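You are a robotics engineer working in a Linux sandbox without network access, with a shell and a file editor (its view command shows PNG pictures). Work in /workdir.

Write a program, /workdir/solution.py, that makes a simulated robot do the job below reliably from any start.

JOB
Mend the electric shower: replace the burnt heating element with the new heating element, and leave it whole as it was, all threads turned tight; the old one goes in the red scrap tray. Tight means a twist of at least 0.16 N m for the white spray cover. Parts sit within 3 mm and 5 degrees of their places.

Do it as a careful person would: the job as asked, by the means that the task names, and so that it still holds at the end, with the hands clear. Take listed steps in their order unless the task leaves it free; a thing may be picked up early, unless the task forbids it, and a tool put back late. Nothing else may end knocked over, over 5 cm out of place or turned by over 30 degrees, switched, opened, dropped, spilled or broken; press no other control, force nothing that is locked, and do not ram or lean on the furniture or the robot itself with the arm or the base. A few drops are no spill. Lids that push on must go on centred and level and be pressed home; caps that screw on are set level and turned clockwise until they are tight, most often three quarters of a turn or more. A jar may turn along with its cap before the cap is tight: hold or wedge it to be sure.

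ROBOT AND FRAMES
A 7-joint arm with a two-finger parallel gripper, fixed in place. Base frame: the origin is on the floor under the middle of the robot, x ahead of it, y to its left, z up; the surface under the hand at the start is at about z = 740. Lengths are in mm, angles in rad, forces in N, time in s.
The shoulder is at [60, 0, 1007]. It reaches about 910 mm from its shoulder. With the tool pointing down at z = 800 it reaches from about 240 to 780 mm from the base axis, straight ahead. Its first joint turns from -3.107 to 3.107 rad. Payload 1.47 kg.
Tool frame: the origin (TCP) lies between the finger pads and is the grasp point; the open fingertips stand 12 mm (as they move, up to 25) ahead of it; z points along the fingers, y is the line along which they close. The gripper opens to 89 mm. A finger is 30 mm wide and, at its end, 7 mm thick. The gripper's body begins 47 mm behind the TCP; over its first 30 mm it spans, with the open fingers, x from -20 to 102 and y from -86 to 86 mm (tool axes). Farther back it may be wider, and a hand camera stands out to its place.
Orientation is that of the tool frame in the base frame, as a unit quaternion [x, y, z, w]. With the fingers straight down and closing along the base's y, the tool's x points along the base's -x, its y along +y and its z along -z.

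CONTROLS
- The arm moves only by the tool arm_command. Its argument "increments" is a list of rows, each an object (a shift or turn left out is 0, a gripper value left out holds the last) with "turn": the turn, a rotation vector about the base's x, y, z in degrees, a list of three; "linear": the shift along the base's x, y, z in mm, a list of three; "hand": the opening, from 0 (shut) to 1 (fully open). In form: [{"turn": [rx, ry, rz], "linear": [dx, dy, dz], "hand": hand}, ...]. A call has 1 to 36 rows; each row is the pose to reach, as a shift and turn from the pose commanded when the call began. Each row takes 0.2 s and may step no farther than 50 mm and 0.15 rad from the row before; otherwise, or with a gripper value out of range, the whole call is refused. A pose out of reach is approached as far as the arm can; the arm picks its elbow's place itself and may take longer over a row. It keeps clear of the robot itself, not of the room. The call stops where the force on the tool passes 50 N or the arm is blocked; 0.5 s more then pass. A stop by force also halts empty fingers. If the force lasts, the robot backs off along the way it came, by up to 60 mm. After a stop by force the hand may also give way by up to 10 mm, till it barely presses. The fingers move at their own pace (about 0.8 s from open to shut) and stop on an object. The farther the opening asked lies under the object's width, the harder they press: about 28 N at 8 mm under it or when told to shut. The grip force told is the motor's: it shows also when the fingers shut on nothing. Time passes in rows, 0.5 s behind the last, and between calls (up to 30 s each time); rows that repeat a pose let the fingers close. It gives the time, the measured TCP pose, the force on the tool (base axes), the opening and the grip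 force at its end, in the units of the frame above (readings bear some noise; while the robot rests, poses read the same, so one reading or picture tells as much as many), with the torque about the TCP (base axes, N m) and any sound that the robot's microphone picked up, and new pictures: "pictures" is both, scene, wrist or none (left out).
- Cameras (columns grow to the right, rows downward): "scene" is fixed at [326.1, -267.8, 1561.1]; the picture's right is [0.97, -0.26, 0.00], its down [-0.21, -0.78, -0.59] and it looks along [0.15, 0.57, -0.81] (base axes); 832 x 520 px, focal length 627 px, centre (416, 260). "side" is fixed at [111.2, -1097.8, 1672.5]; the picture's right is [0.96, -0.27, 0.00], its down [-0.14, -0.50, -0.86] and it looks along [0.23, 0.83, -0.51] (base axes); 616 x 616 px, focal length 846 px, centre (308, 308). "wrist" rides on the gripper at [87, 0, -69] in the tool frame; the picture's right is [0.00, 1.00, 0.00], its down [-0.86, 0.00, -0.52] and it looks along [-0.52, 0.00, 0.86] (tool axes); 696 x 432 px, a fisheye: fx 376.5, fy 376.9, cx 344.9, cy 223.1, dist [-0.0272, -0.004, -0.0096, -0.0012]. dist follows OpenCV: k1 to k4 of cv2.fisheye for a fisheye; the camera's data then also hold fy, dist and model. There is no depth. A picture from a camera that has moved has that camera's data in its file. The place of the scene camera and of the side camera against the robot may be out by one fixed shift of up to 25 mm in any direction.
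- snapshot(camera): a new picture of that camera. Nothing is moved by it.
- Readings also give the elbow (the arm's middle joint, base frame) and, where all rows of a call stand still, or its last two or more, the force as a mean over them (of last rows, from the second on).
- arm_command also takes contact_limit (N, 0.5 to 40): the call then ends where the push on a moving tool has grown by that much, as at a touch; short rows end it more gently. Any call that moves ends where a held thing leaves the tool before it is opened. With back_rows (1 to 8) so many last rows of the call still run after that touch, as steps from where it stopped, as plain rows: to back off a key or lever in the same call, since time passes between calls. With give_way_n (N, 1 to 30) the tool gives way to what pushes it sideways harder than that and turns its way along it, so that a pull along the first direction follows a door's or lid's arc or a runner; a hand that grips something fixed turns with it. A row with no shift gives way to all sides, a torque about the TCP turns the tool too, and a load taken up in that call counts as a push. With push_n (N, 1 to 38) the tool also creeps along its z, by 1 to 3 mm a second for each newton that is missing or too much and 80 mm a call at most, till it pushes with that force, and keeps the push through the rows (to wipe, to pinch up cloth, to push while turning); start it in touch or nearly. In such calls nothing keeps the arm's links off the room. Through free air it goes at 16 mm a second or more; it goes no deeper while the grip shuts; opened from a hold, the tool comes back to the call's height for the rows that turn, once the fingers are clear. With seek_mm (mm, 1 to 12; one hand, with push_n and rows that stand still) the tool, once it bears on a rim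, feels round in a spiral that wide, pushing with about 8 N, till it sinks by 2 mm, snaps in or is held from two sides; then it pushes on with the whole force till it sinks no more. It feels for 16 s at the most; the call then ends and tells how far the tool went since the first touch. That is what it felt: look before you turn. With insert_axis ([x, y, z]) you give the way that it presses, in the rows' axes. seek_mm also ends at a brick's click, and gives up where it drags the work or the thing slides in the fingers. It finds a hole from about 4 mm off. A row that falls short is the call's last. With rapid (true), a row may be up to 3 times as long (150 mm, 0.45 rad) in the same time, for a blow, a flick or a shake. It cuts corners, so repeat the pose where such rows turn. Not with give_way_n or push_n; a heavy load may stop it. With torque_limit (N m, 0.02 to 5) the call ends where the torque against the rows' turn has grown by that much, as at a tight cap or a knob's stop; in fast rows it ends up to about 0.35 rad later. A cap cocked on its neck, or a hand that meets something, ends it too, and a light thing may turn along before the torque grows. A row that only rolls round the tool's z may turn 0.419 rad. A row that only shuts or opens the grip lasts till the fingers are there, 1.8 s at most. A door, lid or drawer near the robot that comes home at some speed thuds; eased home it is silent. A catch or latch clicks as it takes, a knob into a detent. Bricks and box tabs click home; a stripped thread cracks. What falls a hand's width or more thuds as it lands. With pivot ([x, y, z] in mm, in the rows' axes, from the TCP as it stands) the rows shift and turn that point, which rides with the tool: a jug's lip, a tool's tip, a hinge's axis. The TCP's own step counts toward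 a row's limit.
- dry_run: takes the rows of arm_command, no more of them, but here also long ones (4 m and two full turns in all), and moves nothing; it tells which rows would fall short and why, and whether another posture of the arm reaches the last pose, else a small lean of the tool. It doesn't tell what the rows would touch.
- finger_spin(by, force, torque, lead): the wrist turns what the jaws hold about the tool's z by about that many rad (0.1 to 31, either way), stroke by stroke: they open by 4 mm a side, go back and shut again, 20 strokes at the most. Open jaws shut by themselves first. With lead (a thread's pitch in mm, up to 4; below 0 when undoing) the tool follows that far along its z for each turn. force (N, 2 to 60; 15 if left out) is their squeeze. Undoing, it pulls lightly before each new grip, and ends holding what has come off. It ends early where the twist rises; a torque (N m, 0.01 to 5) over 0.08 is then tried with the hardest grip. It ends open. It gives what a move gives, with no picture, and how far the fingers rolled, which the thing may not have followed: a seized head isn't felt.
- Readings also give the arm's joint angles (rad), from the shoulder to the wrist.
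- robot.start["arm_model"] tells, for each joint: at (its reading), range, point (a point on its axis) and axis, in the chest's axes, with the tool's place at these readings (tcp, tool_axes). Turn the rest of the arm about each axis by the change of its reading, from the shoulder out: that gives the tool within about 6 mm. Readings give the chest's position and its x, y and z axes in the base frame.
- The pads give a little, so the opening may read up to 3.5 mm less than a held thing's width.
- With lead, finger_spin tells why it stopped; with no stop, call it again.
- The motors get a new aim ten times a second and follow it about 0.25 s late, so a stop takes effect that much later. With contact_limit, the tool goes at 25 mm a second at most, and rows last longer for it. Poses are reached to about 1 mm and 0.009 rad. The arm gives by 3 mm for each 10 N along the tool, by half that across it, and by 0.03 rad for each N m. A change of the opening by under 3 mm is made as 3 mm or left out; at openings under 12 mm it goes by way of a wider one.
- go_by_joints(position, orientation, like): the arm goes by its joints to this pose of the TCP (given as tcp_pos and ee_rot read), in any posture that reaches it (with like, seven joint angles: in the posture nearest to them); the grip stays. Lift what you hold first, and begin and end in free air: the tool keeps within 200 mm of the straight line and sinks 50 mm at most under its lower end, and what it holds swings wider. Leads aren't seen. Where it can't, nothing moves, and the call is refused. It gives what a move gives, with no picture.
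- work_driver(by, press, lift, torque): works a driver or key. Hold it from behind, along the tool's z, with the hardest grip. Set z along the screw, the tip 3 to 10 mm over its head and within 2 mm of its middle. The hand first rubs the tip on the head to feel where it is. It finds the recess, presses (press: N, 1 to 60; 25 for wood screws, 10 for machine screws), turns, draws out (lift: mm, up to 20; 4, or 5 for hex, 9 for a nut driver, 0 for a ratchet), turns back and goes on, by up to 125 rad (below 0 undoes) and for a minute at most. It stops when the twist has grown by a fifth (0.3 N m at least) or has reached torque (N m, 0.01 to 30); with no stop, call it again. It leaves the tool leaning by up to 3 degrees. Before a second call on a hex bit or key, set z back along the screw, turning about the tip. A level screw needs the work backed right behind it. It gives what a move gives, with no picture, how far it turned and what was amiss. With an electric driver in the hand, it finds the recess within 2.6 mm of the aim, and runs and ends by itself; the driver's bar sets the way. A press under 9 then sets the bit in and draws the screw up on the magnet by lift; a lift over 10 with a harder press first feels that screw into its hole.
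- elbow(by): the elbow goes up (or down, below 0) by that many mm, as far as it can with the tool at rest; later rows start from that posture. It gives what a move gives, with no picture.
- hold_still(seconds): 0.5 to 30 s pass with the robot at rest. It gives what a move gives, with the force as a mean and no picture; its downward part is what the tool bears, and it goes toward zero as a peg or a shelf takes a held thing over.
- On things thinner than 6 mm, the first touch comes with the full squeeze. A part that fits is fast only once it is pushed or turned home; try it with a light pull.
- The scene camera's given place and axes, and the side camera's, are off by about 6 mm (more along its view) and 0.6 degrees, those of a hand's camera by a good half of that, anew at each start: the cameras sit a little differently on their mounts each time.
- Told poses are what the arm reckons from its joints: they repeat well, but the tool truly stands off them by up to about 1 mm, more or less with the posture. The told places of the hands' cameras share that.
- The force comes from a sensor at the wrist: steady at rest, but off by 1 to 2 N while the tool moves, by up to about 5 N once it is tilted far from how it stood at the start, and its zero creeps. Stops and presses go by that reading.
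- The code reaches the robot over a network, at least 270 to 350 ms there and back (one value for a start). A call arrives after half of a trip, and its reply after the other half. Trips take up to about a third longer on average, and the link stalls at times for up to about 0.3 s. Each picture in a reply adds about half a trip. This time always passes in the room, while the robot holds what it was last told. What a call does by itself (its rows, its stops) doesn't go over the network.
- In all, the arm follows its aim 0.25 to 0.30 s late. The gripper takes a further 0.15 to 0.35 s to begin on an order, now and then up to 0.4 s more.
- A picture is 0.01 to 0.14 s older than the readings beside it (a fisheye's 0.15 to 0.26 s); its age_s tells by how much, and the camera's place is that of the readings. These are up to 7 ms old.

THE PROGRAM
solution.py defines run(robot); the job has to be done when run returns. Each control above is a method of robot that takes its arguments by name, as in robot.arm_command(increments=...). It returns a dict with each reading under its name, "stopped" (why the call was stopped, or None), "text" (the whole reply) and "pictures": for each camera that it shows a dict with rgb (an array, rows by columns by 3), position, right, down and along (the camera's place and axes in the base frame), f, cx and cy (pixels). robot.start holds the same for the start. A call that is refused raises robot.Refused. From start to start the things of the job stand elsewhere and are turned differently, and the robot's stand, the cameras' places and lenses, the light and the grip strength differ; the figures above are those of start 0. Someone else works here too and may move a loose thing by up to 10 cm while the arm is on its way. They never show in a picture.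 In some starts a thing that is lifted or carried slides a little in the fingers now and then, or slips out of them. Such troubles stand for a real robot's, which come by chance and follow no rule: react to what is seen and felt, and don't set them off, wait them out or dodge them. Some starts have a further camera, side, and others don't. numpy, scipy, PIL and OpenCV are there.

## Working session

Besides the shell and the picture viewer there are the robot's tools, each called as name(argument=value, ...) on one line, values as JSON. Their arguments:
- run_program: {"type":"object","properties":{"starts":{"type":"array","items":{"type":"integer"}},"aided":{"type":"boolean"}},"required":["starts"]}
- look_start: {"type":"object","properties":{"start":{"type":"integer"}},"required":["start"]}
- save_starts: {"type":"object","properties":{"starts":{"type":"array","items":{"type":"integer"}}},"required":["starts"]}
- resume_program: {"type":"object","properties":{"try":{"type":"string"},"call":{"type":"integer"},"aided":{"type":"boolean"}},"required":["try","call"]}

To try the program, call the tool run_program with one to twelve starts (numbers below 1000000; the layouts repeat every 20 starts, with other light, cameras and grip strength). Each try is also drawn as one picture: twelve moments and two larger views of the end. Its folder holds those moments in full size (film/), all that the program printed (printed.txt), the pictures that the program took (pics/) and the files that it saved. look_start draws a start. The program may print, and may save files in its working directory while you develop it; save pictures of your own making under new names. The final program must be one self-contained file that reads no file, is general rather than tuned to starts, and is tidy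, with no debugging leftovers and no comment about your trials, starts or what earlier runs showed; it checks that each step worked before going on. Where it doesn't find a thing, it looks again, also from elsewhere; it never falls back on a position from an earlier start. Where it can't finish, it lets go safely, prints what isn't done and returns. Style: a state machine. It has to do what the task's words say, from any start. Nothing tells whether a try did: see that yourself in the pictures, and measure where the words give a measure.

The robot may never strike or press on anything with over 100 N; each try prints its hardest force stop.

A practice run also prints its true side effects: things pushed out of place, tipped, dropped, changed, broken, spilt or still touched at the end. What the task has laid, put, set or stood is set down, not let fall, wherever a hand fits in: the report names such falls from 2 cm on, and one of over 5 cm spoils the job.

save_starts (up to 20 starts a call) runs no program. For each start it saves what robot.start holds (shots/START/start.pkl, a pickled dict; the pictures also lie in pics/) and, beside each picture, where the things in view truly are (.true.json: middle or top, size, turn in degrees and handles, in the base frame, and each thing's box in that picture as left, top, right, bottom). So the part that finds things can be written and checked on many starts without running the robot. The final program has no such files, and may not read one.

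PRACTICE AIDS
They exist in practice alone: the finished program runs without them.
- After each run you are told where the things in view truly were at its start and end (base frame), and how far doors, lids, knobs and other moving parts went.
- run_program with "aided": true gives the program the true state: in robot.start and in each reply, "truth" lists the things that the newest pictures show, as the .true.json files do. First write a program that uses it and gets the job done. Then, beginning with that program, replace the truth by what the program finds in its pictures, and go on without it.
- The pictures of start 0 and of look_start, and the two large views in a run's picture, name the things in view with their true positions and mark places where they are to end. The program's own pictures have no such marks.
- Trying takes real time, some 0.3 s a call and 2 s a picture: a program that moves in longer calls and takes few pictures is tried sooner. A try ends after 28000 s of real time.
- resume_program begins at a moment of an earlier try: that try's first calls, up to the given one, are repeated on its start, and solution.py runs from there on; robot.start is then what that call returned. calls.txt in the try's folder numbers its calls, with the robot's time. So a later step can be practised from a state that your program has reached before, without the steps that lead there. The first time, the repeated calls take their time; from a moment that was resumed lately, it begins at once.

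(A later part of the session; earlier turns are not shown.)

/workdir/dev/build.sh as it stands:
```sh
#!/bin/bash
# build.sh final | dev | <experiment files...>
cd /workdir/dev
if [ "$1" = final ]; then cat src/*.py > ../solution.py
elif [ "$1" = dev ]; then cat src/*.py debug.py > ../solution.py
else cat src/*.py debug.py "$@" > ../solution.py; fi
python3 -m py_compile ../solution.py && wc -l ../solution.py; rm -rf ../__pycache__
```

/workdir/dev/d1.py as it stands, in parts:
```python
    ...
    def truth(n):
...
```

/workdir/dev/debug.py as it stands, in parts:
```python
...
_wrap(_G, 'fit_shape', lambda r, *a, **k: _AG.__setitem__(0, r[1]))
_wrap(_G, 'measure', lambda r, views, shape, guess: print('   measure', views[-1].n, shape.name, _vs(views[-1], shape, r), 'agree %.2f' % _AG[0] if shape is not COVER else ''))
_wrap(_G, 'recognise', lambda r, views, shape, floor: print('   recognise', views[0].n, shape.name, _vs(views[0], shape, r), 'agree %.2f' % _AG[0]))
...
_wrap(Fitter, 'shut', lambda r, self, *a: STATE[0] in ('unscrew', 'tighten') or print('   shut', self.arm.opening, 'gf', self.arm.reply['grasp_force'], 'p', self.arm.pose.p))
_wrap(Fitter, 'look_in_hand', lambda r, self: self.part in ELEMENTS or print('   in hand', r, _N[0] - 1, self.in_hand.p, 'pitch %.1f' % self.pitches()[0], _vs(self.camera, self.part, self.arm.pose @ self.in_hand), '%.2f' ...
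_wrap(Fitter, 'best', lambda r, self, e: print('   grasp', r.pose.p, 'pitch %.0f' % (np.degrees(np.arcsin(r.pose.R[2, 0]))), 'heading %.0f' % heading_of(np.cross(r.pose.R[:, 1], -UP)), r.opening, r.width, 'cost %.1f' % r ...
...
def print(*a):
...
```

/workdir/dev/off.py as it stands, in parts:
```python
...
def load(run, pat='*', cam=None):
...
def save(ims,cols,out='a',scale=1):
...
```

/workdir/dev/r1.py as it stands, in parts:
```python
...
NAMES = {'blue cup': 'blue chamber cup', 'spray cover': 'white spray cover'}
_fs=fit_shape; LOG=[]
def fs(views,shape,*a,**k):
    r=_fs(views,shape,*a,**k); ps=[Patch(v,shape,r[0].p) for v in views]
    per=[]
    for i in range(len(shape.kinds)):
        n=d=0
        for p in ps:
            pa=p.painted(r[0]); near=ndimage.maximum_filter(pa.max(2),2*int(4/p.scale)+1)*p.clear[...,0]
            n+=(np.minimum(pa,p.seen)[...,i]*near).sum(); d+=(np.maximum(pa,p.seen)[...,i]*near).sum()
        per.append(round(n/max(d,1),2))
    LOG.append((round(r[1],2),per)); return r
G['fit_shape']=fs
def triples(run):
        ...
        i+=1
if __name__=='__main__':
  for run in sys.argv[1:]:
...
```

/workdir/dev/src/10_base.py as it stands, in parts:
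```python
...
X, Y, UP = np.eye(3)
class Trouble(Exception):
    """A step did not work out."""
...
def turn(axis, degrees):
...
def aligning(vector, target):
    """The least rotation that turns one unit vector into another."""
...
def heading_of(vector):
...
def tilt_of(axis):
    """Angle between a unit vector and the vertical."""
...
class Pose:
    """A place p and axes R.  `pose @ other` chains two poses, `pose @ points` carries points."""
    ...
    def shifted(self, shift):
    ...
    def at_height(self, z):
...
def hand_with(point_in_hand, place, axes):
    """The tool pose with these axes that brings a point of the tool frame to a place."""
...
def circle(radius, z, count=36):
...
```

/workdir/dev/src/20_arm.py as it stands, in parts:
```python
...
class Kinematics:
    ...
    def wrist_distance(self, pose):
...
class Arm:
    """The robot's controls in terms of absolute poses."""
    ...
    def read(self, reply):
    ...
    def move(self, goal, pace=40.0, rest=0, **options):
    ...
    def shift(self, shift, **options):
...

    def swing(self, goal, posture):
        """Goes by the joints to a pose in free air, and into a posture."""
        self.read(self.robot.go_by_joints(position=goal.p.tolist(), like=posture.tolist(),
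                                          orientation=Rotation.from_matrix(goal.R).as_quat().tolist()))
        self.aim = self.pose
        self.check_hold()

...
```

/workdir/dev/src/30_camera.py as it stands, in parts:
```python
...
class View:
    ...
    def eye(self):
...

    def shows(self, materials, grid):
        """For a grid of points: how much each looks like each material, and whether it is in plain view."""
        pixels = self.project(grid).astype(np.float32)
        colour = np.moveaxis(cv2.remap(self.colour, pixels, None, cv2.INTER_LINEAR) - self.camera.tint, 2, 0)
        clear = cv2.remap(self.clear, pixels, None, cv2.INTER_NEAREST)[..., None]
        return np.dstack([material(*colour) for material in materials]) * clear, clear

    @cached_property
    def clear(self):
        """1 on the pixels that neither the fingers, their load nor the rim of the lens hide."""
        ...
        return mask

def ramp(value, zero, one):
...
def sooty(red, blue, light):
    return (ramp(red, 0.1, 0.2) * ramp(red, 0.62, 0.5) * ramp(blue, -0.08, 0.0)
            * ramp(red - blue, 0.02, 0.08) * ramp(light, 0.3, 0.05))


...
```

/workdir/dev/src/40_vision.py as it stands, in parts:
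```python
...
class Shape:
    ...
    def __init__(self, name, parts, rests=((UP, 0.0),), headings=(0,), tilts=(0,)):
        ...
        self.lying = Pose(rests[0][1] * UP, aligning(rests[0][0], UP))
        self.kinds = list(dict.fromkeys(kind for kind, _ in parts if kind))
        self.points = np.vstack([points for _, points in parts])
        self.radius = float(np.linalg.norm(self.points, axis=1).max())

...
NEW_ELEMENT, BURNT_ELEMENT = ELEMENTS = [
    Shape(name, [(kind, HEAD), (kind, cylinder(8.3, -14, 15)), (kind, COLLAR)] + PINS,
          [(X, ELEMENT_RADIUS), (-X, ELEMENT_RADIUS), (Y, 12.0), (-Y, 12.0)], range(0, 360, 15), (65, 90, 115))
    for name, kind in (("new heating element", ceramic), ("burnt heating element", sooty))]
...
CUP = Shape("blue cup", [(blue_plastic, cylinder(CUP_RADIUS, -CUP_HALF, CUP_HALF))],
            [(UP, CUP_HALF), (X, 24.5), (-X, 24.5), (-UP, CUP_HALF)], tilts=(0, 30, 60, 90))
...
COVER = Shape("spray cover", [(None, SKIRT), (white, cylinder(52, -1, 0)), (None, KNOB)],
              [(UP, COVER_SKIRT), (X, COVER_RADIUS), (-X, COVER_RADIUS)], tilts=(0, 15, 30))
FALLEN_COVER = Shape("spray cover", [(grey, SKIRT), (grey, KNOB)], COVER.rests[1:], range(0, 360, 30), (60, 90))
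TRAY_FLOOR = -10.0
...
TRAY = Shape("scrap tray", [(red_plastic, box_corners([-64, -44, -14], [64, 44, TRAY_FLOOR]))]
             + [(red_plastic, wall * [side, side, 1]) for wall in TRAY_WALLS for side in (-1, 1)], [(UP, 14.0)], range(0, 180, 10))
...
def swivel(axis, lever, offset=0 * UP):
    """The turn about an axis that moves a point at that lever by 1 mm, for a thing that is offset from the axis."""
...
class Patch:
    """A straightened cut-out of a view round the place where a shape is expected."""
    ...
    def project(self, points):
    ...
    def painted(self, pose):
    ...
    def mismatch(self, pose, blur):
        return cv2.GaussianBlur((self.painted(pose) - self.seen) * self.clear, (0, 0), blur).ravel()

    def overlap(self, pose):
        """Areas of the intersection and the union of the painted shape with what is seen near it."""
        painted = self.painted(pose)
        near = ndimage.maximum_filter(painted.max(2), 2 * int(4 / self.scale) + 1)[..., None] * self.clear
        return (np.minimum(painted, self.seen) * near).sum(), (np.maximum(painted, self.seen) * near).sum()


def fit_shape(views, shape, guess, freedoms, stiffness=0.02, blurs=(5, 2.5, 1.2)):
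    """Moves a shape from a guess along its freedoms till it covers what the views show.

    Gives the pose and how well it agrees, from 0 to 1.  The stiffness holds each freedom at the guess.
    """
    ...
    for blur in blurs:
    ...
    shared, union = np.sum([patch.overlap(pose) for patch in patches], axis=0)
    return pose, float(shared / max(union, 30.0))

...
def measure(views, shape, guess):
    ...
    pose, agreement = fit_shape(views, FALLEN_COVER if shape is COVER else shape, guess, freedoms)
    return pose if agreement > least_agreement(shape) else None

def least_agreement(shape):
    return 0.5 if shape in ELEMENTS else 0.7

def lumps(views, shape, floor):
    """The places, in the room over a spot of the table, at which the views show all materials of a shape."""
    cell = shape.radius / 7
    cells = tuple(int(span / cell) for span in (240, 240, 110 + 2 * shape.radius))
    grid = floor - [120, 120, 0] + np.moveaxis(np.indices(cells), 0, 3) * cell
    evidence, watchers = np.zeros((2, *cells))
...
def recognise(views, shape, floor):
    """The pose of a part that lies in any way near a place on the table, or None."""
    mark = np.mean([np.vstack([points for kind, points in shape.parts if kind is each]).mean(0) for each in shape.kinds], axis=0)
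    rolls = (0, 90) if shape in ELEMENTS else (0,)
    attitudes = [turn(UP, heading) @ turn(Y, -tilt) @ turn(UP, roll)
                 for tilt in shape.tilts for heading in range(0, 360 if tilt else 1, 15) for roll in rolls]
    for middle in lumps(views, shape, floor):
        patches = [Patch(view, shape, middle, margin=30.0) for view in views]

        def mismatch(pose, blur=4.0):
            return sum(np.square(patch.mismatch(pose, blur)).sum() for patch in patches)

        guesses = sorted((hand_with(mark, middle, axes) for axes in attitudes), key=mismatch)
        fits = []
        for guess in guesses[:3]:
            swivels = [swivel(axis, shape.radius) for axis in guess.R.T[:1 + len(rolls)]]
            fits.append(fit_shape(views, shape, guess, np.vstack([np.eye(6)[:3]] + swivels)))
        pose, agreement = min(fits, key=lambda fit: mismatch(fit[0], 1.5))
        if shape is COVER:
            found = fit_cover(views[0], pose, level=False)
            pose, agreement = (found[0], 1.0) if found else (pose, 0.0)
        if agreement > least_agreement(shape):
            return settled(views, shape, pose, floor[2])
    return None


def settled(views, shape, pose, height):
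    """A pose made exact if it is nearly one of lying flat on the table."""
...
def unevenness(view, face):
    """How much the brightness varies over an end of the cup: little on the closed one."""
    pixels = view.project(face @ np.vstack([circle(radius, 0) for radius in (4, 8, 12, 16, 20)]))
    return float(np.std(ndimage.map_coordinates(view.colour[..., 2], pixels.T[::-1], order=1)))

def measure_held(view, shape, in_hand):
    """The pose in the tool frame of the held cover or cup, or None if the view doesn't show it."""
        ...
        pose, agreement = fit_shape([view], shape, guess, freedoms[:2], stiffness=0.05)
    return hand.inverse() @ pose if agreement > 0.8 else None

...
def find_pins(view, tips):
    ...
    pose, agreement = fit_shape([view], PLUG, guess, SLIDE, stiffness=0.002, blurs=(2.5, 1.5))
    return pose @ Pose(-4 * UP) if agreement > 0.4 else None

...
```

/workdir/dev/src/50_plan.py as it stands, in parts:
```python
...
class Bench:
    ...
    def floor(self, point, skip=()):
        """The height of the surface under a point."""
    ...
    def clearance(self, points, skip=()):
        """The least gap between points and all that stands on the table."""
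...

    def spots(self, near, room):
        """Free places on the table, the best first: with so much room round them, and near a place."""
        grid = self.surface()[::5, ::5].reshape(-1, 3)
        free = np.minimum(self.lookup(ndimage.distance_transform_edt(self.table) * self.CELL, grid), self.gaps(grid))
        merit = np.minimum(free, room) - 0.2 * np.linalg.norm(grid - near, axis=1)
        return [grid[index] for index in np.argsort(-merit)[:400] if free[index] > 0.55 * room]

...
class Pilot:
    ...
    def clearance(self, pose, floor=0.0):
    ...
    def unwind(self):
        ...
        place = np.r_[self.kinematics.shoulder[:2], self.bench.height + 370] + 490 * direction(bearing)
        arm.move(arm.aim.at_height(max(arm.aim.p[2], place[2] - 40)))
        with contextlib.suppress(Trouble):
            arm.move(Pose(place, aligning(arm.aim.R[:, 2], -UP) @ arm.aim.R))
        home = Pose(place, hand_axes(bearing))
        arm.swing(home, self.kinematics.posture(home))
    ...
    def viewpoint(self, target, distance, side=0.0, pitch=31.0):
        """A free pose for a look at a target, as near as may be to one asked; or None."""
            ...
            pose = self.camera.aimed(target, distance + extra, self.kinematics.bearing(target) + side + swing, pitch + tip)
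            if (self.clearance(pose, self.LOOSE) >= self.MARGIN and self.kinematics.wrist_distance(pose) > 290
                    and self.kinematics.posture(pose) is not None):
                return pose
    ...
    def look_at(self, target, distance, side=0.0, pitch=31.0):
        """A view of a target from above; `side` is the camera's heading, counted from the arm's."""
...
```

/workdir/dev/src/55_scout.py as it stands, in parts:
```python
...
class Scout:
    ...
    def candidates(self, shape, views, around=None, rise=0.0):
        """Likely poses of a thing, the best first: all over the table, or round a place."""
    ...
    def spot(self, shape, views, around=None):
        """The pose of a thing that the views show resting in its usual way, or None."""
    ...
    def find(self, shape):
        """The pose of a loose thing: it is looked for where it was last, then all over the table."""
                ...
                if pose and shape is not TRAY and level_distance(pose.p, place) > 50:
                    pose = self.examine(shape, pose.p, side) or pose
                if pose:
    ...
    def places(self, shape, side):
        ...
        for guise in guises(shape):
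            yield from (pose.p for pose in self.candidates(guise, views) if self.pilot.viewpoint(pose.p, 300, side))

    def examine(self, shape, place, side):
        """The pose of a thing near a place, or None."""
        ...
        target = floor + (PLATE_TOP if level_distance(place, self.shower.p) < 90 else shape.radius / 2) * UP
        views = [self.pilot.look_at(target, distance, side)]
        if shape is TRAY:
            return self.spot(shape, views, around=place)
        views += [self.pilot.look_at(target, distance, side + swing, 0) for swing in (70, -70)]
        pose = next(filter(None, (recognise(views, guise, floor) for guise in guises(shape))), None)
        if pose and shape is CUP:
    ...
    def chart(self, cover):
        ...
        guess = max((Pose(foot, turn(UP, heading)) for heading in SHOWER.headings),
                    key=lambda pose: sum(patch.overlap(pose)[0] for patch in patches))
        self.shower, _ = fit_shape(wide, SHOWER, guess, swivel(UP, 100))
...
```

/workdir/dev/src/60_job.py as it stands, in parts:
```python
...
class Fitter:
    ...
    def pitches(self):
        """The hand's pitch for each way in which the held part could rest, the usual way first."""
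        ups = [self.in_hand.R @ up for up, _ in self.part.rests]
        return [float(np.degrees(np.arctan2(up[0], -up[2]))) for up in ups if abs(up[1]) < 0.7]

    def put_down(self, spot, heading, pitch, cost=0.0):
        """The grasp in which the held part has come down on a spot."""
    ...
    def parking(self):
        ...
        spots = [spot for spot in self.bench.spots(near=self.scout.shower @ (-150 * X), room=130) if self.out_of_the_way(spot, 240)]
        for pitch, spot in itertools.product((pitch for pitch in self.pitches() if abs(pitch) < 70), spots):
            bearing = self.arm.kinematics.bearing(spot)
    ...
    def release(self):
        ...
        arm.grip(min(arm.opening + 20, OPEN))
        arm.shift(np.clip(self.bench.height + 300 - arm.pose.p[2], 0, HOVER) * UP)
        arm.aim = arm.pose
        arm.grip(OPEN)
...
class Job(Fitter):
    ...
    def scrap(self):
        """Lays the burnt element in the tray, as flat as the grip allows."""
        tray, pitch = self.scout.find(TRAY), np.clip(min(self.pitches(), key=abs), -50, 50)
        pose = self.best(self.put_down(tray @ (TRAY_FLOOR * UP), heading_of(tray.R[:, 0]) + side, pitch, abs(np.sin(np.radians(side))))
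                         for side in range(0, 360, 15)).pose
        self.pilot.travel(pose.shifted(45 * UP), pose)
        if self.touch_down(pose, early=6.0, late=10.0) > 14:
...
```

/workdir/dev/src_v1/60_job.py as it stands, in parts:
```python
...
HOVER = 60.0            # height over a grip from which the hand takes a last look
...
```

```bash
cd /workdir/dev; python3 - <<'E'
p='src/40_vision.py'; s=open(p).read()
s=s.replace('''        self.kinds = list(dict.fromkeys(kind for kind, _ in parts if kind))
''','''        self.kinds = list(dict.fromkeys(kind for kind, _ in parts if kind))
        self.weights = np.float32([1.0, 2.5][:len(self.kinds)])     # a second material is a small, telling detail
''')
s=s.replace('''(self.painted(pose) - self.seen) * self.clear, (0, 0), blur).ravel()''','''(self.painted(pose) - self.seen) * self.clear * self.shape.weights, (0, 0), blur).ravel()''')
s=s.replace('''        """Areas of the intersection and the union of the painted shape with what is seen near it."""''','''        """For each material: the areas of the intersection and the union of the painted shape with what is seen near it."""''')
s=s.replace('''return (np.minimum(painted, self.seen) * near).sum(), (np.maximum(painted, self.seen) * near).sum()''','''return (np.minimum(painted, self.seen) * near).sum((0, 1)), (np.maximum(painted, self.seen) * near).sum((0, 1))''')
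s=s.replace('''    return pose, float(shared / max(union, 30.0))''','''    return pose, float(np.prod(shared / np.maximum(union, 30.0)) ** (1 / len(shape.kinds)))''')
s=s.replace("return 0.5 if shape in ELEMENTS else 0.7","return 0.45 if shape in ELEMENTS else 0.7")
s=s.replace('''    cells = tuple(int(span / cell) for span in (240, 240, 110 + 2 * shape.radius))
    grid = floor - [120, 120, 0] +''','''    cells = tuple(int(span / cell) for span in (240, 240, 110))
    grid = floor + [-120, -120, min(rise for _, rise in shape.rests)] +''')
a=s.index('    rolls = (0, 90) if'); b=s.index('        pose, agreement = min(fits')
s=s[:a]+'''    rolls = (0, 90) if shape in ELEMENTS else (0,)
    attitudes = [turn(UP, heading) @ turn(Y, -tilt) for tilt in shape.tilts for heading in range(0, 360 if tilt else 1, 15)]
    for middle in lumps(views, shape, floor):
        patches, fits = [Patch(view, shape, middle, margin=30.0) for view in views], []

        def mismatch(pose, blur=4.0):
            return sum(np.square(patch.mismatch(pose, blur)).sum() for patch in patches)

        for roll in rolls:
            for guess in sorted((hand_with(mark, middle, axes @ turn(UP, roll)) for axes in attitudes), key=mismatch)[:3]:
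                swivels = [swivel(axis, shape.radius) for axis in guess.R.T[:1 + len(rolls)]]
                fits.append(fit_shape(views, shape, guess, np.vstack([np.eye(6)[:3]] + swivels)))
'''+s[b:]
open(p,'w').write(s)
p='src/55_scout.py'; s=open(p).read()
s=s.replace("sum(patch.overlap(pose)[0] for patch in patches))","sum(patch.overlap(pose)[0].sum() for patch in patches))")
open(p,'w').write(s)
p='r1.py'; s=open(p).read()
a=s.index("if __name__")
s=s[:a]+'''def report(run,idx,shape):
    vs=load(run,idx); floor=vs[0].d['floor']; T={}
    for v in vs: T.update(v.truth)
    t=T.get(NAMES.get(shape.name,shape.name)); LOG.clear(); t0=time.time()
    r=recognise(vs,shape,floor); dt=time.time()-t0
    near=t and np.abs(np.array(t['centre'])-floor)[:2].max()<100
    c=r and r@([0,0,-29.5] if 'cover' in shape.name else [0,0,0])
    best=max([l[0] for l in LOG] or [0])
    if r is None and not near: return '' if best<0.35 else f'{run} {idx[0]} {shape.name[:5]} rejected {best}'
    return ' '.join(map(str,(run,idx[0],shape.name[:5],'near' if near else 'far ','MISSED' if r is None else ('%s'%(t and (c-t['centre']).round(1))+' tilt %.0f/%s roll %.0f'%(tilt_of(r.R[:,2]),t and t['tilt'],np.degrees(np.arcsin(abs(r.R[2,1]))))),best,[float(x) for x in LOG[-1][1]] if LOG else '','%.0fs'%dt)))
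def job(a):
    run,idx,k=a; return report(run,idx,[BURNT_ELEMENT,NEW_ELEMENT,COVER,FALLEN_COVER,CUP][k])
if __name__=='__main__':
  cv2.setNumThreads(1); jobs=[]
  for arg in sys.argv[1:]:
    run,*only=arg.split(':'); only=[int(x) for x in only[0].split(',')] if only else None
    for idx in triples(run):
        if only and idx[0] not in only: continue
        part=load(run,idx[:1])[0].d['part']
        jobs+=[(run,idx,k) for k in ([4] if 'cup' in part else [2,3] if 'cover' in part else [0,1])]
  import multiprocessing as mp
  with mp.Pool(2) as P:
    for r in P.imap(job,jobs):
        if r: print(r)
'''
open(p,'w').write(s)
E
export OMP_NUM_THREADS=1 OPENBLAS_NUM_THREADS=1; time python3 r1.py 036_start6 036_start9:20,26,29,32,41,47 036_start13:20,26,29,32,38,41,44,55,59,68,83,97,150 036_start15:20,26,32,41,47 036_start7
```

```text
036_start6 20 burnt near [-1.2 -0.6  1.8] tilt 83/90 roll 5 0.68 [0.7099999785423279, 0.4000000059604645] 5s
036_start6 26 burnt near [-1.5 -0.9  0.7] tilt 83/90 roll 8 0.66 [0.699999988079071, 0.2800000011920929] 5s
036_start6 29 burnt far  [-0.7 -1.3  2.4] tilt 75/90 roll 21 0.59 [0.6700000166893005, 0.1599999964237213] 3s
036_start6 32 new h near [-1.5 -1.4  0.1] tilt 90/90 roll 0 0.7 [0.8199999928474426, 0.5400000214576721] 6s
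036_start6 35 burnt far  [-99.9 343.7 -14.7] tilt 109/90 roll 10 0.46 [0.41999998688697815, 0.23999999463558197] 3s
036_start6 35 new h far  [-1.9 -0.9  0.1] tilt 90/90 roll 0 0.61 [0.7300000190734863, 0.4300000071525574] 3s
036_start6 41 blue  near [-1.3 -1.6  0.1] tilt 0/0 roll 0 0.93 [0.9200000166893005] 1s
036_start6 45 blue  near [-1.  -1.   0.1] tilt 0/0 roll 0 0.93 [0.9200000166893005] 1s
036_start9 20 burnt near [ 0.8 -0.8  4.5] tilt 79/90 roll 12 0.66 [0.6600000262260437, 0.25999999046325684] 5s
036_start9 26 burnt near [ 0.5 -0.6  5.4] tilt 76/90 roll 8 0.68 [0.6600000262260437, 0.27000001072883606] 5s
036_start9 29 burnt rejected 0.43
036_start9 29 new h near [-0.3  0.9  2.3] tilt 90/90 roll 0 0.62 [0.6899999976158142, 0.49000000953674316] 6s
036_start9 32 burnt rejected 0.41
036_start9 32 new h near [-0.3  1.2  2.3] tilt 90/90 roll 0 0.6 [0.6899999976158142, 0.44999998807907104] 4s
036_start9 41 burnt rejected 0.38
036_start9 41 new h near [-0.1  1.2  2.3] tilt 90/90 roll 0 0.61 [0.7200000286102295, 0.46000000834465027] 4s
036_start9 47 burnt rejected 0.38
036_start9 47 new h near [-0.3  0.6  2.3] tilt 90/90 roll 0 0.61 [0.7300000190734863, 0.46000000834465027] 4s
036_start13 20 burnt near [0.1 1.3 1.2] tilt 68/90 roll 68 0.53 [0.5799999833106995, 0.18000000715255737] 5s
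036_start13 26 new h near [ 0.  -0.   2.2] tilt 90/90 roll 0 0.59 [0.7799999713897705, 0.44999998807907104] 13s
036_start13 32 burnt rejected 0.35
036_start13 38 burnt near [-0.1 -1.  -1.8] tilt 90/90 roll 0 0.62 [0.6800000071525574, 0.4000000059604645] 5s
036_start13 41 burnt rejected 0.38
036_start13 41 new h near [-0.2 -0.5  2.2] tilt 90/90 roll 0 0.77 [0.8799999952316284, 0.6299999952316284] 18s
036_start13 55 burnt rejected 0.35
036_start13 55 new h near [-0.1 -0.6  2.2] tilt 90/90 roll 0 0.77 [0.8700000047683716, 0.6399999856948853] 12s
036_start13 59 new h near [-0.2  0.2  2.2] tilt 90/90 roll 0 0.62 [0.8100000023841858, 0.44999998807907104] 5s
036_start13 83 burnt rejected 0.39
036_start13 83 new h near [-0.3  0.3  2.2] tilt 90/90 roll 0 0.65 [0.7799999713897705, 0.5099999904632568] 6s
036_start13 97 burnt rejected 0.37
036_start13 97 new h near [-0.3  0.3  2.2] tilt 90/90 roll 0 0.66 [0.7900000214576721, 0.5199999809265137] 5s
036_start15 20 burnt near [-0.7 -0.7 -1.8] tilt 90/90 roll 0 0.63 [0.6600000262260437, 0.5099999904632568] 6s
036_start15 26 burnt rejected 0.37
036_start15 26 new h far  [-0.7 -0.3  2.2] tilt 90/90 roll 0 0.69 [0.7599999904632568, 0.5299999713897705] 4s
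036_start15 32 burnt far  [-2.7 -2.8 -1.8] tilt 90/90 roll 0 0.58 [0.6299999952316284, 0.49000000953674316] 3s
036_start15 32 new h far  [-1.9  0.5  2.2] tilt 90/90 roll 0 0.54 [0.6700000166893005, 0.4000000059604645] 7s
036_start15 41 burnt far  [-5.7 -1.1 -1.8] tilt 90/90 roll 0 0.56 [0.5299999713897705, 0.5299999713897705] 4s
036_start15 47 burnt far  [-2.5 -2.3 -1.8] tilt 90/90 roll 0 0.56 [0.6399999856948853, 0.4399999976158142] 3s
036_start15 47 new h far  [-1.2  0.2  2.2] tilt 90/90 roll 0 0.57 [0.6899999976158142, 0.4099999964237213] 6s
036_start7 20 burnt near [-1.9 -0.4 -1. ] tilt 90/90 roll 0 0.63 [0.6800000071525574, 0.47999998927116394] 5s
036_start7 23 burnt rejected 0.42
036_start7 23 new h near [-1.  -0.3  3. ] tilt 90/90 roll 0 0.69 [0.7699999809265137, 0.5899999737739563] 5s
036_start7 27 new h near [-0.8  0.2  3. ] tilt 90/90 roll 0 0.75 [0.8600000143051147, 0.6000000238418579] 5s
real	3m45.313s
user	7m11.848s
sys	0m1.900s
```

```bash
cd /workdir/dev; python3 - <<'E'
p='src/40_vision.py'; s=open(p).read()
s=s.replace('''    Gives the pose and how well it agrees, from 0 to 1.  The stiffness holds each freedom at the guess.''','''    Gives the pose and how well each material agrees, from 0 to 1.  The stiffness holds each freedom at the guess.''')
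s=s.replace('''    return pose, float(np.prod(shared / np.maximum(union, 30.0)) ** (1 / len(shape.kinds)))''','''    return pose, shared / np.maximum(union, 30.0)''')
s=s.replace("return pose if agreement > least_agreement(shape) else None","return pose if agreement[0] > least_agreement(shape) else None")
s=s.replace("return 0.45 if shape in ELEMENTS else 0.7","return 0.52 if shape in ELEMENTS else 0.7")
s=s.replace('''            pose, agreement = (found[0], 1.0) if found else (pose, 0.0)
        if agreement > least_agreement(shape):
            return settled(views, shape, pose, floor[2])
''','''            if found:
                return settled(views, shape, found[0], floor[2])
        elif agreement[0] > least_agreement(shape) and agreement[-1] > 0.14:
            return settled(views, shape, pose, floor[2])
''')
s=s.replace("if agreement > 0.8 else None","if agreement[0] > 0.8 else None").replace("if agreement > 0.4 else None","if agreement[0] > 0.4 else None")
open(p,'w').write(s)
p='debug.py'; s=open(p).read()
s=s.replace("'agree %.2f' % _AG[0]","'agree %s' % _AG[0]").replace("'%.2f' % _AG[0]","_AG[0]")
open(p,'w').write(s)
p='r1.py'; s=open(p).read()
a=s.index('def fs('); b=s.index("G['fit_shape']")
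s=s[:a]+'''def fs(views,shape,*a,**k):
    r=_fs(views,shape,*a,**k); LOG.append((round(float(r[1][0]),2),[round(float(x),2) for x in r[1]])); return r
'''+s[b:]
s=s.replace("best<0.35","best<0.5").replace("rejected {best}","rejected {max(LOG)}")
open(p,'w').write(s)
E
cat > q2.py <<'E'
from off import *
ims=[]
for run,i in [('036_start13',20),('036_start9',26),('036_start6',20)]:
    vs=load(run,[i,i+1,i+2]); sh=BURNT_ELEMENT
    r=recognise(vs,sh,vs[0].d['floor']); t=vs[0].truth['burnt heating element']; print(t)
    for v in vs:
        p=Patch(v,sh,r.p); pa=p.painted(r)
        off=(np.moveaxis(np.indices((p.size,p.size))[::-1],0,2)-(p.size-1)/2)*p.scale
        rgb=cv2.remap(v.rgb,v.project(r.p+off@p.axes[:,:2].T).astype(np.float32),None,1)*1.6
        ims.append(cv2.resize(rgb,(250,250),interpolation=cv2.INTER_CUBIC)); ims.append(cv2.resize(np.dstack([p.seen[...,0]+p.seen[...,1],pa[...,0]+pa[...,1],pa[...,1]+p.seen[...,1]])*255,(250,250)))
save(ims,6)
E
python3 q2.py
```

```text
{'name': 'burnt heating element', 'centre': [417.0, 165.0, 753.0], 'size': [26.0, 18.0, 54.0], 'yaw': 162.0, 'tilt': 90, 'foot_top_z': [742.0, 764.0]}
{'name': 'burnt heating element', 'centre': [629.0, -154.0, 753.0], 'size': [26.0, 18.0, 54.0], 'yaw': 2.0, 'tilt': 90, 'foot_top_z': [742.0, 764.0]}
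{'name': 'burnt heating element', 'centre': [533.0, 58.0, 753.0], 'size': [26.0, 18.0, 54.0], 'yaw': 56.0, 'tilt': 90, 'foot_top_z': [742.0, 764.0]}
```

View /workdir/tmp/a.png

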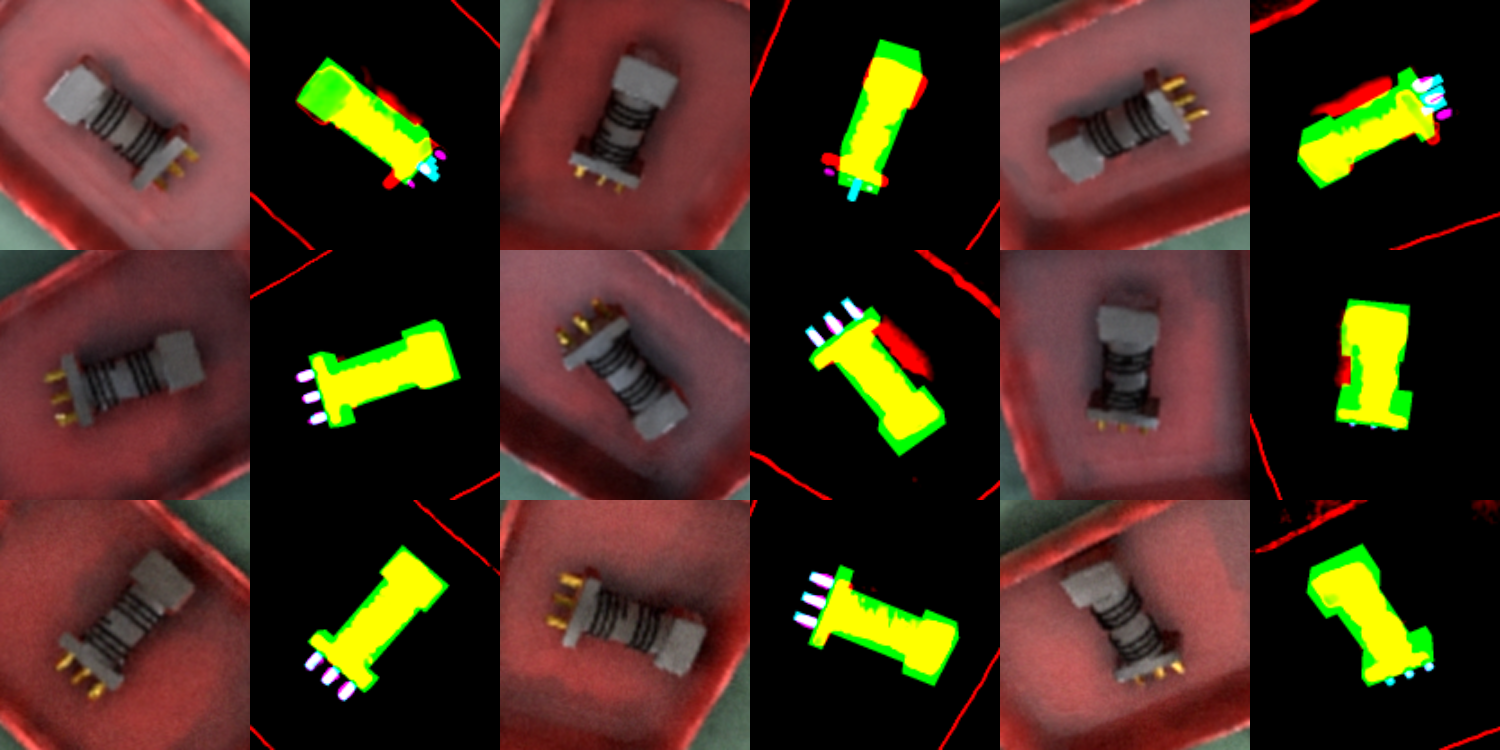

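```bash
cd /workdir/dev; python3 - <<'E'
p='src/30_camera.py'; s=open(p).read()
s=s.replace("ramp(red, 0.62, 0.5) * ramp(blue, -0.08, 0.0)","ramp(red, 0.68, 0.52) * ramp(blue, -0.08, 0.0)").replace("ramp(light, 0.3, 0.05))","ramp(light, 0.5, 0.3))")
s=s.replace('''    @cached_property
    def clear(self):''','''    def brightness(self, points):
        return ndimage.map_coordinates(self.colour[..., 2], self.project(points).T[::-1], order=1) - self.camera.tint[2]

    @cached_property
    def clear(self):''')
open(p,'w').write(s)
p='src/40_vision.py'; s=open(p).read()
s=s.replace("return 0.52 if shape in ELEMENTS else 0.7","return 0.48 if shape in ELEMENTS else 0.7")
s=s.replace('''        elif agreement[0] > least_agreement(shape) and agreement[-1] > 0.14:
''','''        elif (agreement[0] > least_agreement(shape) and agreement[-1] > 0.14
              and (shape not in ELEMENTS or shape is which_element(views, pose))):
''')
s=s.replace('''def settled(''','''def which_element(views, pose):
    """The new element's coil is bright, the burnt one's dark."""
    coil = pose @ np.outer(np.arange(-10, 11), UP)
    return NEW_ELEMENT if np.median([view.brightness(coil).mean() for view in views]) > -0.15 else BURNT_ELEMENT


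def settled(''')
a=s.index("    pixels = view.project(face @"); b=s.index("def measure_held")
s=s[:a]+"    return float(np.std(view.brightness(face @ np.vstack([circle(radius, 0) for radius in (4, 8, 12, 16, 20)]))))\n\n\n"+s[b:]
open(p,'w').write(s)
p='r1.py'; s=open(p).read()
s=s.replace("'%.0fs'%dt)))","'%.0fs'%dt,r and np.array([v.brightness(r@np.outer(np.arange(-10,11),UP)).mean() for v in vs]))))")
open(p,'w').write(s)
E
export OMP_NUM_THREADS=1 OPENBLAS_NUM_THREADS=1; time python3 r1.py 036_start6:20,32,35 036_start9:20,29 036_start13:20,38,41,68,83,150 036_start15:20,26,41 036_start7 036_start0
```

```text
036_start6 20 burnt near [-1.2 -0.6  1.8] tilt 82/90 roll 7 0.73 [0.73, 0.45] 4s [-0.86 -0.89 -0.56]
036_start6 20 new h rejected (0.6, [0.6, 0.0])
036_start6 32 burnt rejected (0.6, [0.6, 0.04])
036_start6 32 new h near [-1.5 -1.4  0.1] tilt 90/90 roll 0 0.82 [0.82, 0.54] 4s [0.31 0.39 0.44]
036_start6 35 burnt rejected (0.57, [0.57, 0.51])
036_start6 35 new h far  [-1.9 -0.9  0.1] tilt 90/90 roll 0 0.73 [0.73, 0.44] 2s [0.03 0.13 0.08]
036_start9 20 burnt near [ 1.1 -0.8  4.8] tilt 78/90 roll 12 0.68 [0.66, 0.27] 4s [-0.94 -0.76 -0.79]
036_start9 29 burnt rejected (0.55, [0.55, 0.55])
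036_start9 29 new h near [-0.3  0.9  2.3] tilt 90/90 roll 0 0.69 [0.69, 0.49] 4s [-0.07  0.09  0.1 ]
036_start13 20 burnt near [ 0.5 -0.1  1.2] tilt 90/90 roll 90 0.65 [0.64, 0.18] 4s [-0.58 -0.72 -0.96]
036_start13 38 burnt near [-0.  -1.  -1.8] tilt 90/90 roll 0 0.7 [0.69, 0.4] 4s [-0.87 -0.88 -0.93]
036_start13 38 new h rejected (0.57, [0.57, 0.0])
036_start13 41 burnt rejected (0.65, [0.65, 0.0])
036_start13 41 new h near [-0.2 -0.5  2.2] tilt 90/90 roll 0 0.88 [0.88, 0.63] 13s [0.49 0.46 0.27]
036_start13 68 new h rejected (0.61, [0.61, 0.0])
036_start13 83 new h near [-0.3  0.3  2.2] tilt 90/90 roll 0 0.78 [0.78, 0.51] 4s [0.08 0.48 0.17]
036_start13 150 burnt rejected (0.62, [0.62, 0.01])
036_start13 150 new h rejected (0.63, [0.63, 0.0])
036_start15 20 burnt near [-0.7 -0.7 -1.8] tilt 90/90 roll 0 0.71 [0.69, 0.52] 4s [-0.88 -0.69 -0.64]
036_start15 26 new h far  [-0.7 -0.3  2.2] tilt 90/90 roll 0 0.76 [0.76, 0.53] 3s [0.57 0.31 0.42]
036_start15 41 burnt far  [-2.1 -1.3  3. ] tilt 82/90 roll 5 0.57 [0.54, 0.5] 3s [-4.28 -1.55 -0.91]
036_start15 41 new h rejected (0.72, [0.72, 0.0])
036_start7 20 burnt near [-1.9 -0.5 -1. ] tilt 90/90 roll 0 0.71 [0.7, 0.48] 4s [-0.81 -0.61 -1.1 ]
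036_start7 23 burnt rejected (0.52, [0.52, 0.58])
036_start7 23 new h near [-1.  -0.3  3. ] tilt 90/90 roll 0 0.78 [0.77, 0.59] 4s [-0.08  0.35  0.19]
036_start7 27 new h near [-0.8  0.2  3. ] tilt 90/90 roll 0 0.86 [0.86, 0.6] 4s [0.39 0.68 0.3 ]
real	1m43.227s
user	3m22.399s
sys	0m1.036s
```

```bash
cd /workdir/dev; python3 - <<'E'
def sub(p,*pairs):
    s=open(p).read()
    for a,b in pairs:
        assert s.count(a)==1,(p,a,s.count(a)); s=s.replace(a,b)
    open(p,'w').write(s)
open('ed.py','w').write('''def sub(p,*pairs):
    s=open(p).read()
    for a,b in pairs:
        assert s.count(a)==1,(p,a,s.count(a)); s=s.replace(a,b)
    open(p,'w').write(s)
''')
sub('src/40_vision.py',("> -0.15 else BURNT","> -0.33 else BURNT"),("agreement[-1] > 0.14","agreement[-1] > 0.12"))
sub('src/50_plan.py',
('''        arm.move(arm.aim.at_height(max(arm.aim.p[2], place[2] - 40)))
        with contextlib.suppress(Trouble):
            arm.move(Pose(place, aligning(arm.aim.R[:, 2], -UP) @ arm.aim.R))
''','''        arm.strive(arm.aim.at_height(max(arm.aim.p[2], place[2] - 40)))
        arm.strive(Pose(place, aligning(arm.aim.R[:, 2], -UP) @ arm.aim.R))
'''),
('''            if (self.clearance(pose, self.LOOSE) >= self.MARGIN and self.kinematics.wrist_distance(pose) > 290
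''','''            if (self.clearance(pose, self.LOOSE) >= self.MARGIN and 290 < self.kinematics.wrist_distance(pose) < 695
'''),
('''    def spots(self, near, room):
        """Free places on the table, the best first: with so much room round them, and near a place."""''','''    def spots(self, near, room):
        """Free places on the table, the best first: with so much room round them, near a place and in easy reach."""'''),
('''        merit = np.minimum(free, room) - 0.2 * np.linalg.norm(grid - near, axis=1)
''','''        strain = np.maximum(np.linalg.norm(grid[:, :2], axis=1) - 600, 0)
        merit = np.minimum(free, room) - 0.2 * np.linalg.norm(grid - near, axis=1) - 0.5 * strain
'''))
sub('src/20_arm.py',
('''    def swing(self''','''    def strive(self, goal):
        """Goes straight towards a pose in free air, as far as the arm can."""
        holding = self.holding
        try:
            self.move(goal)
        except Trouble:
            if holding != self.holding:
                raise

    def swing(self'''))
sub('src/55_scout.py',
("self.examine(shape, pose.p, side) or pose","self.examine(shape, pose.p, side)"),
(" for pose in self.candidates(guise, views) if self.pilot.viewpoint(pose.p, 300, side))"," for pose in self.candidates(guise, views))"),
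('''        views = [self.pilot.look_at(target, distance, side)]
        if shape is TRAY:
            return self.spot(shape, views, around=place)
        views += [self.pilot.look_at(target, distance, side + swing, 0) for swing in (70, -70)]
''','''        stands = [(side, 31)] if shape is TRAY else [(side, 31), (side + 70, 0), (side - 70, 0)]
        if not all(self.pilot.viewpoint(target, distance, *stand) for stand in stands):
            return None
        views = [self.pilot.look_at(target, distance, *stand) for stand in stands]
        if shape is TRAY:
            return self.spot(shape, views, around=place)
'''))
sub('src/60_job.py',
('''        """The hand's pitch for each way in which the held part could rest, the usual way first."""
        ups = [self.in_hand.R @ up for up, _ in self.part.rests]
        return [float(np.degrees(np.arctan2(up[0], -up[2]))) for up in ups if abs(up[1]) < 0.7]
''','''        """The hand's pitches that put the held part down at rest, the usual way first; else those that come nearest."""
        ups = [self.in_hand.R @ up for up, _ in self.part.rests]
        pitches = [float(np.degrees(np.arctan2(up[0], -up[2]))) for up in ups if abs(up[1]) < 0.7]
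        return [pitch for pitch in pitches if abs(pitch) < 70] or [50.0, -50.0]
'''),
("itertools.product((pitch for pitch in self.pitches() if abs(pitch) < 70), spots)","itertools.product(self.pitches(), spots)"),
("        arm.shift(np.clip(self.bench.height + 300 - arm.pose.p[2], 0, HOVER) * UP)\n","        arm.strive(arm.aim.shifted(np.clip(self.bench.height + 300 - arm.pose.p[2], 0, HOVER) * UP))\n"),
('''        tray, pitch = self.scout.find(TRAY), np.clip(min(self.pitches(), key=abs), -50, 50)
        pose = self.best(self.put_down(tray @ (TRAY_FLOOR * UP), heading_of(tray.R[:, 0]) + side, pitch, abs(np.sin(np.radians(side))))
                         for side in range(0, 360, 15)).pose
''','''        tray = self.scout.find(TRAY)
        pose = self.best(self.put_down(tray @ (TRAY_FLOOR * UP), heading_of(tray.R[:, 0]) + side, share * pitch,
                                       cost=abs(np.sin(np.radians(side))) + (1 - share) * abs(pitch) / 5)
                         for pitch in self.pitches() for share in (1, 0.7, 0.4) for side in range(0, 360, 15)).pose
'''))
E
cat >> debug.py <<'E'
# ---- drop tests: open the fingers somewhere along a carry
DROPS = {}
_RNG = [None]; _PLAN = [None]
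_old_trace = Arm.trace
def _drop_trace(self, poses, opening=None, **limits):
    j = _J[0]
    if _RNG[0] is None: _RNG[0] = np.random.default_rng(int(self.robot.start['pictures']['wrist']['rgb'].astype(int).sum()) + DROPS.get('seed', 0))
    if j is None or not j.in_hand or not self.holding: _PLAN[0] = None; return _old_trace(self, poses, opening, **limits)
    if _PLAN[0] is None:
        key = j.step; DROPS.setdefault('done', {}); n = DROPS['done'].get(key, 0)
        _PLAN[0] = _RNG[0].uniform(*DROPS.get('range', (0, 500))) if n < DROPS.get('most', 1) and _RNG[0].random() < DROPS.get(key, 0) else 1e9
    way = np.cumsum([np.linalg.norm(b.p - a.p) for a, b in zip([self.aim] + poses, poses)])
    if limits or way[-1] < _PLAN[0]: _PLAN[0] -= way[-1]; return _old_trace(self, poses, opening, **limits)
    k = int(np.argmax(way >= _PLAN[0])); first = max(0, k - 14)
    if first: _old_trace(self, poses[:first], opening)
    part = poses[first:k + 3]
    rows = [{"linear": s[:3].tolist(), "turn": np.degrees(s[3:]).tolist()} for s in map(self.aim.step_to, part)]
    rows[k - first]['hand'] = min(self.opening + 12, 89) / 89
    self.holding = False; self.read(self.robot.arm_command(increments=rows + rows[-1:] * 3)); self.aim = self.pose
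    DROPS['done'][j.step] = DROPS['done'].get(j.step, 0) + 1
    T = {}
    for cam in ('scene', 'wrist'): T.update({t['name']: t for t in self.robot.snapshot(camera=cam).get('truth') or [] if 'centre' in t}); _CALLS[0] += 1
    t = T.get(NAMES.get(j.part.name, j.part.name)); s = j.scout.shower.p
    print('## drop', j.step, 'at', (poses[k].p - s).round(), '->', t and ((np.array(t['centre']) - s).round(), t['tilt']))
    raise Trouble("the part has slipped from the fingers (test)")
Arm.trace = _drop_trace
E
./build.sh dev
```

```text
1738 ../solution.py
```

run_program(starts=[0,9,13,15,4,8,10,3], aided=true)

```text
start 0: the program ran to its end; ended at 731 s after 313 calls; force stops 0; side effects: none; picture: runs/037_start0/film.png
truly, at the start (base frame, mm): new heating element middle [483.0, 226.0, 754.0], turned -98.0 degrees; white spray cover middle [570.0, 150.0, 850.0], turned -90.0 degrees; red scrap tray top [458.0, 16.0, 744.0], turned -60.0 degrees; element board middle [510.0, 340.0, 749.0], turned -90.0 degrees
truly, at the end (base frame, mm): new heating element middle [570.0, 150.0, 838.0], turned 90.0 degrees; white spray cover middle [570.0, 150.0, 850.0], turned 170.0 degrees; burnt heating element middle [461.0, 6.0, 753.0], turned 31.0 degrees; red scrap tray top [458.0, 16.0, 744.0], turned -60.0 degrees; red scrap tray middle [458.0, 16.0, 754.0], turned -60.0 degrees; element board middle [510.0, 340.0, 749.0], turned -90.0 degrees; leaflet middle [778.0, 399.0, 873.0], turned -81.0 degrees
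The shower is mended.

start 9: the program ran to its end; ended at 837 s after 367 calls; force stops 0; side effects: none; picture: runs/037_start9/film.png
truly, at the start (base frame, mm): new heating element middle [541.0, 152.0, 749.0], turned 85.0 degrees; white spray cover middle [570.0, 50.0, 850.0], turned -90.0 degrees; red scrap tray top [626.0, -150.0, 744.0], turned -75.0 degrees; element board middle [510.0, 240.0, 749.0], turned -90.0 degrees
truly, at the end (base frame, mm): new heating element middle [570.0, 50.0, 838.0], turned 91.0 degrees; white spray cover middle [570.0, 50.0, 850.0], turned -180.0 degrees; burnt heating element middle [627.0, -157.0, 753.0], turned 14.0 degrees; red scrap tray top [626.0, -150.0, 744.0], turned -75.0 degrees; element board middle [510.0, 240.0, 749.0], turned -90.0 degrees; red scrap tray middle [626.0, -150.0, 754.0], turned -75.0 degrees; leaflet middle [785.0, 385.0, 873.0], turned -91.0 degrees
!! 3 pick: the fingers did not get down beside the new heating element | p [541. 154. 770.] op 68 call 160
!! 3 pick: the fingers did not get down beside the new heating element | p [541. 153. 771.] op 68 call 177
!! 3 pick: the fingers did not get down beside the new heating element | p [542. 154. 769.] op 68 call 192
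The shower is mended.

start 13: the program ran to its end; ended at 800 s after 331 calls; force stops 0; side effects: none; picture: runs/037_start13/film.png
truly, at the start (base frame, mm): new heating element middle [604.0, 521.0, 749.0], turned -71.0 degrees; white spray cover middle [570.0, 350.0, 850.0], turned -90.0 degrees; red scrap tray top [419.0, 161.0, 744.0], turned -111.0 degrees
truly, at the end (base frame, mm): new heating element middle [570.0, 350.0, 838.0], turned 90.0 degrees; white spray cover middle [570.0, 350.0, 850.0], turned 154.0 degrees; burnt heating element middle [422.0, 164.0, 753.0], turned 159.0 degrees; red scrap tray top [419.0, 161.0, 744.0], turned -111.0 degrees; leaflet middle [779.0, 471.0, 873.0], turned -82.0 degrees; element board middle [510.0, 540.0, 749.0], turned -90.0 degrees; red scrap tray middle [419.0, 161.0, 754.0], turned -111.0 degrees
!! 5 set_on: the spray cover does not go on | p [570. 350. 919.] op 39 call 259
The shower is mended.

start 15: the program ran to its end; ended at 729 s after 311 calls; force stops 0; side effects: none; picture: runs/037_start15/film.png
truly, at the start (base frame, mm): new heating element middle [473.0, 317.0, 749.0], turned -19.0 degrees; white spray cover middle [570.0, 300.0, 850.0], turned -90.0 degrees; red scrap tray top [509.0, 115.0, 744.0], turned -99.0 degrees
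truly, at the end (base frame, mm): new heating element middle [570.0, 300.0, 838.0], turned 90.0 degrees; white spray cover middle [570.0, 300.0, 850.0], turned 153.0 degrees; burnt heating element middle [509.0, 102.0, 753.0], turned -8.0 degrees; red scrap tray top [509.0, 115.0, 744.0], turned -99.0 degrees; red scrap tray middle [509.0, 115.0, 754.0], turned -99.0 degrees; element board middle [510.0, 490.0, 749.0], turned -90.0 degrees; leaflet middle [879.0, 538.0, 873.0], turned -92.0 degrees
!! 0 park: the part has slipped from the fingers | p [ 545.  321. 1010.] op 0 call 89
!! 5 pick: the part has slipped from the fingers | p [320. 511. 885.] op 0 call 243
The shower is mended.

start 4: the program ran to its end; ended at 749 s after 332 calls; force stops 0; side effects: none; picture: runs/037_start4/film.png
truly, at the start (base frame, mm): new heating element middle [449.0, -140.0, 749.0], turned 102.0 degrees; white spray cover middle [570.0, -350.0, 850.0], turned -90.0 degrees; red scrap tray top [448.0, -526.0, 744.0], turned -101.0 degrees; element board middle [510.0, -160.0, 749.0], turned -90.0 degrees; leaflet middle [763.0, -21.0, 873.0], turned -96.0 degrees
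truly, at the end (base frame, mm): new heating element middle [570.0, -350.0, 838.0], turned 89.0 degrees; white spray cover middle [570.0, -350.0, 850.0], turned -138.0 degrees; burnt heating element middle [452.0, -518.0, 753.0], turned 173.0 degrees; red scrap tray top [448.0, -526.0, 744.0], turned -101.0 degrees; element board middle [510.0, -160.0, 749.0], turned -90.0 degrees; red scrap tray middle [448.0, -526.0, 754.0], turned -101.0 degrees; leaflet middle [763.0, -21.0, 873.0], turned -96.0 degrees
!! 5 pick: the grip missed the spray cover | p [ 300. -350.  845.] op 0 call 252
The shower is mended.

start 8: the program ran to its end; ended at 735 s after 316 calls; force stops 0; side effects: none; picture: runs/037_start8/film.png
truly, at the start (base frame, mm): new heating element middle [472.0, 357.0, 749.0], turned 151.0 degrees; white spray cover middle [570.0, 350.0, 850.0], turned -90.0 degrees; red scrap tray top [593.0, 170.0, 744.0], turned -79.0 degrees
truly, at the end (base frame, mm): new heating element middle [570.0, 350.0, 838.0], turned 91.0 degrees; white spray cover middle [570.0, 350.0, 850.0], turned 154.0 degrees; burnt heating element middle [593.0, 165.0, 753.0], turned 11.0 degrees; red scrap tray top [593.0, 170.0, 744.0], turned -79.0 degrees; red scrap tray middle [593.0, 170.0, 754.0], turned -79.0 degrees; element board middle [510.0, 540.0, 749.0], turned -90.0 degrees; leaflet middle [827.0, 621.0, 873.0], turned -80.0 degrees
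The shower is mended.

start 10: the program ran to its end; ended at 756 s after 325 calls; force stops 0; side effects: none; picture: runs/037_start10/film.png
truly, at the start (base frame, mm): new heating element middle [525.0, 455.0, 749.0], turned -87.0 degrees; white spray cover middle [570.0, 350.0, 850.0], turned -90.0 degrees; red scrap tray top [402.0, 239.0, 744.0], turned -116.0 degrees; red scrap tray middle [402.0, 239.0, 754.0], turned -116.0 degrees
truly, at the end (base frame, mm): new heating element middle [570.0, 350.0, 838.0], turned 90.0 degrees; white spray cover middle [570.0, 350.0, 850.0], turned 154.0 degrees; burnt heating element middle [407.0, 237.0, 753.0], turned 49.0 degrees; red scrap tray top [402.0, 239.0, 744.0], turned -116.0 degrees; red scrap tray middle [402.0, 239.0, 754.0], turned -116.0 degrees; element board middle [510.0, 540.0, 749.0], turned -90.0 degrees; leaflet middle [806.0, 634.0, 873.0], turned -89.0 degrees
!! 0 park: the part has slipped from the fingers | p [ 526.  352. 1010.] op 0 call 93
The shower is mended.

start 3: the program ran to its end; ended at 714 s after 308 calls; force stops 0; side effects: none; picture: runs/037_start3/film.png
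truly, at the start (base frame, mm): new heating element middle [578.0, 621.0, 749.0], turned 125.0 degrees; white spray cover middle [570.0, 400.0, 850.0], turned -90.0 degrees; red scrap tray top [397.0, 313.0, 744.0], turned -105.0 degrees
truly, at the end (base frame, mm): white spray cover middle [570.0, 400.0, 850.0], turned 147.0 degrees; burnt heating element middle [396.0, 317.0, 753.0], turned 167.0 degrees; red scrap tray top [397.0, 313.0, 744.0], turned -105.0 degrees; red scrap tray middle [397.0, 313.0, 754.0], turned -105.0 degrees; element board middle [510.0, 590.0, 749.0], turned -90.0 degrees; leaflet middle [829.0, 517.0, 873.0], turned -85.0 degrees
The shower is mended.
```

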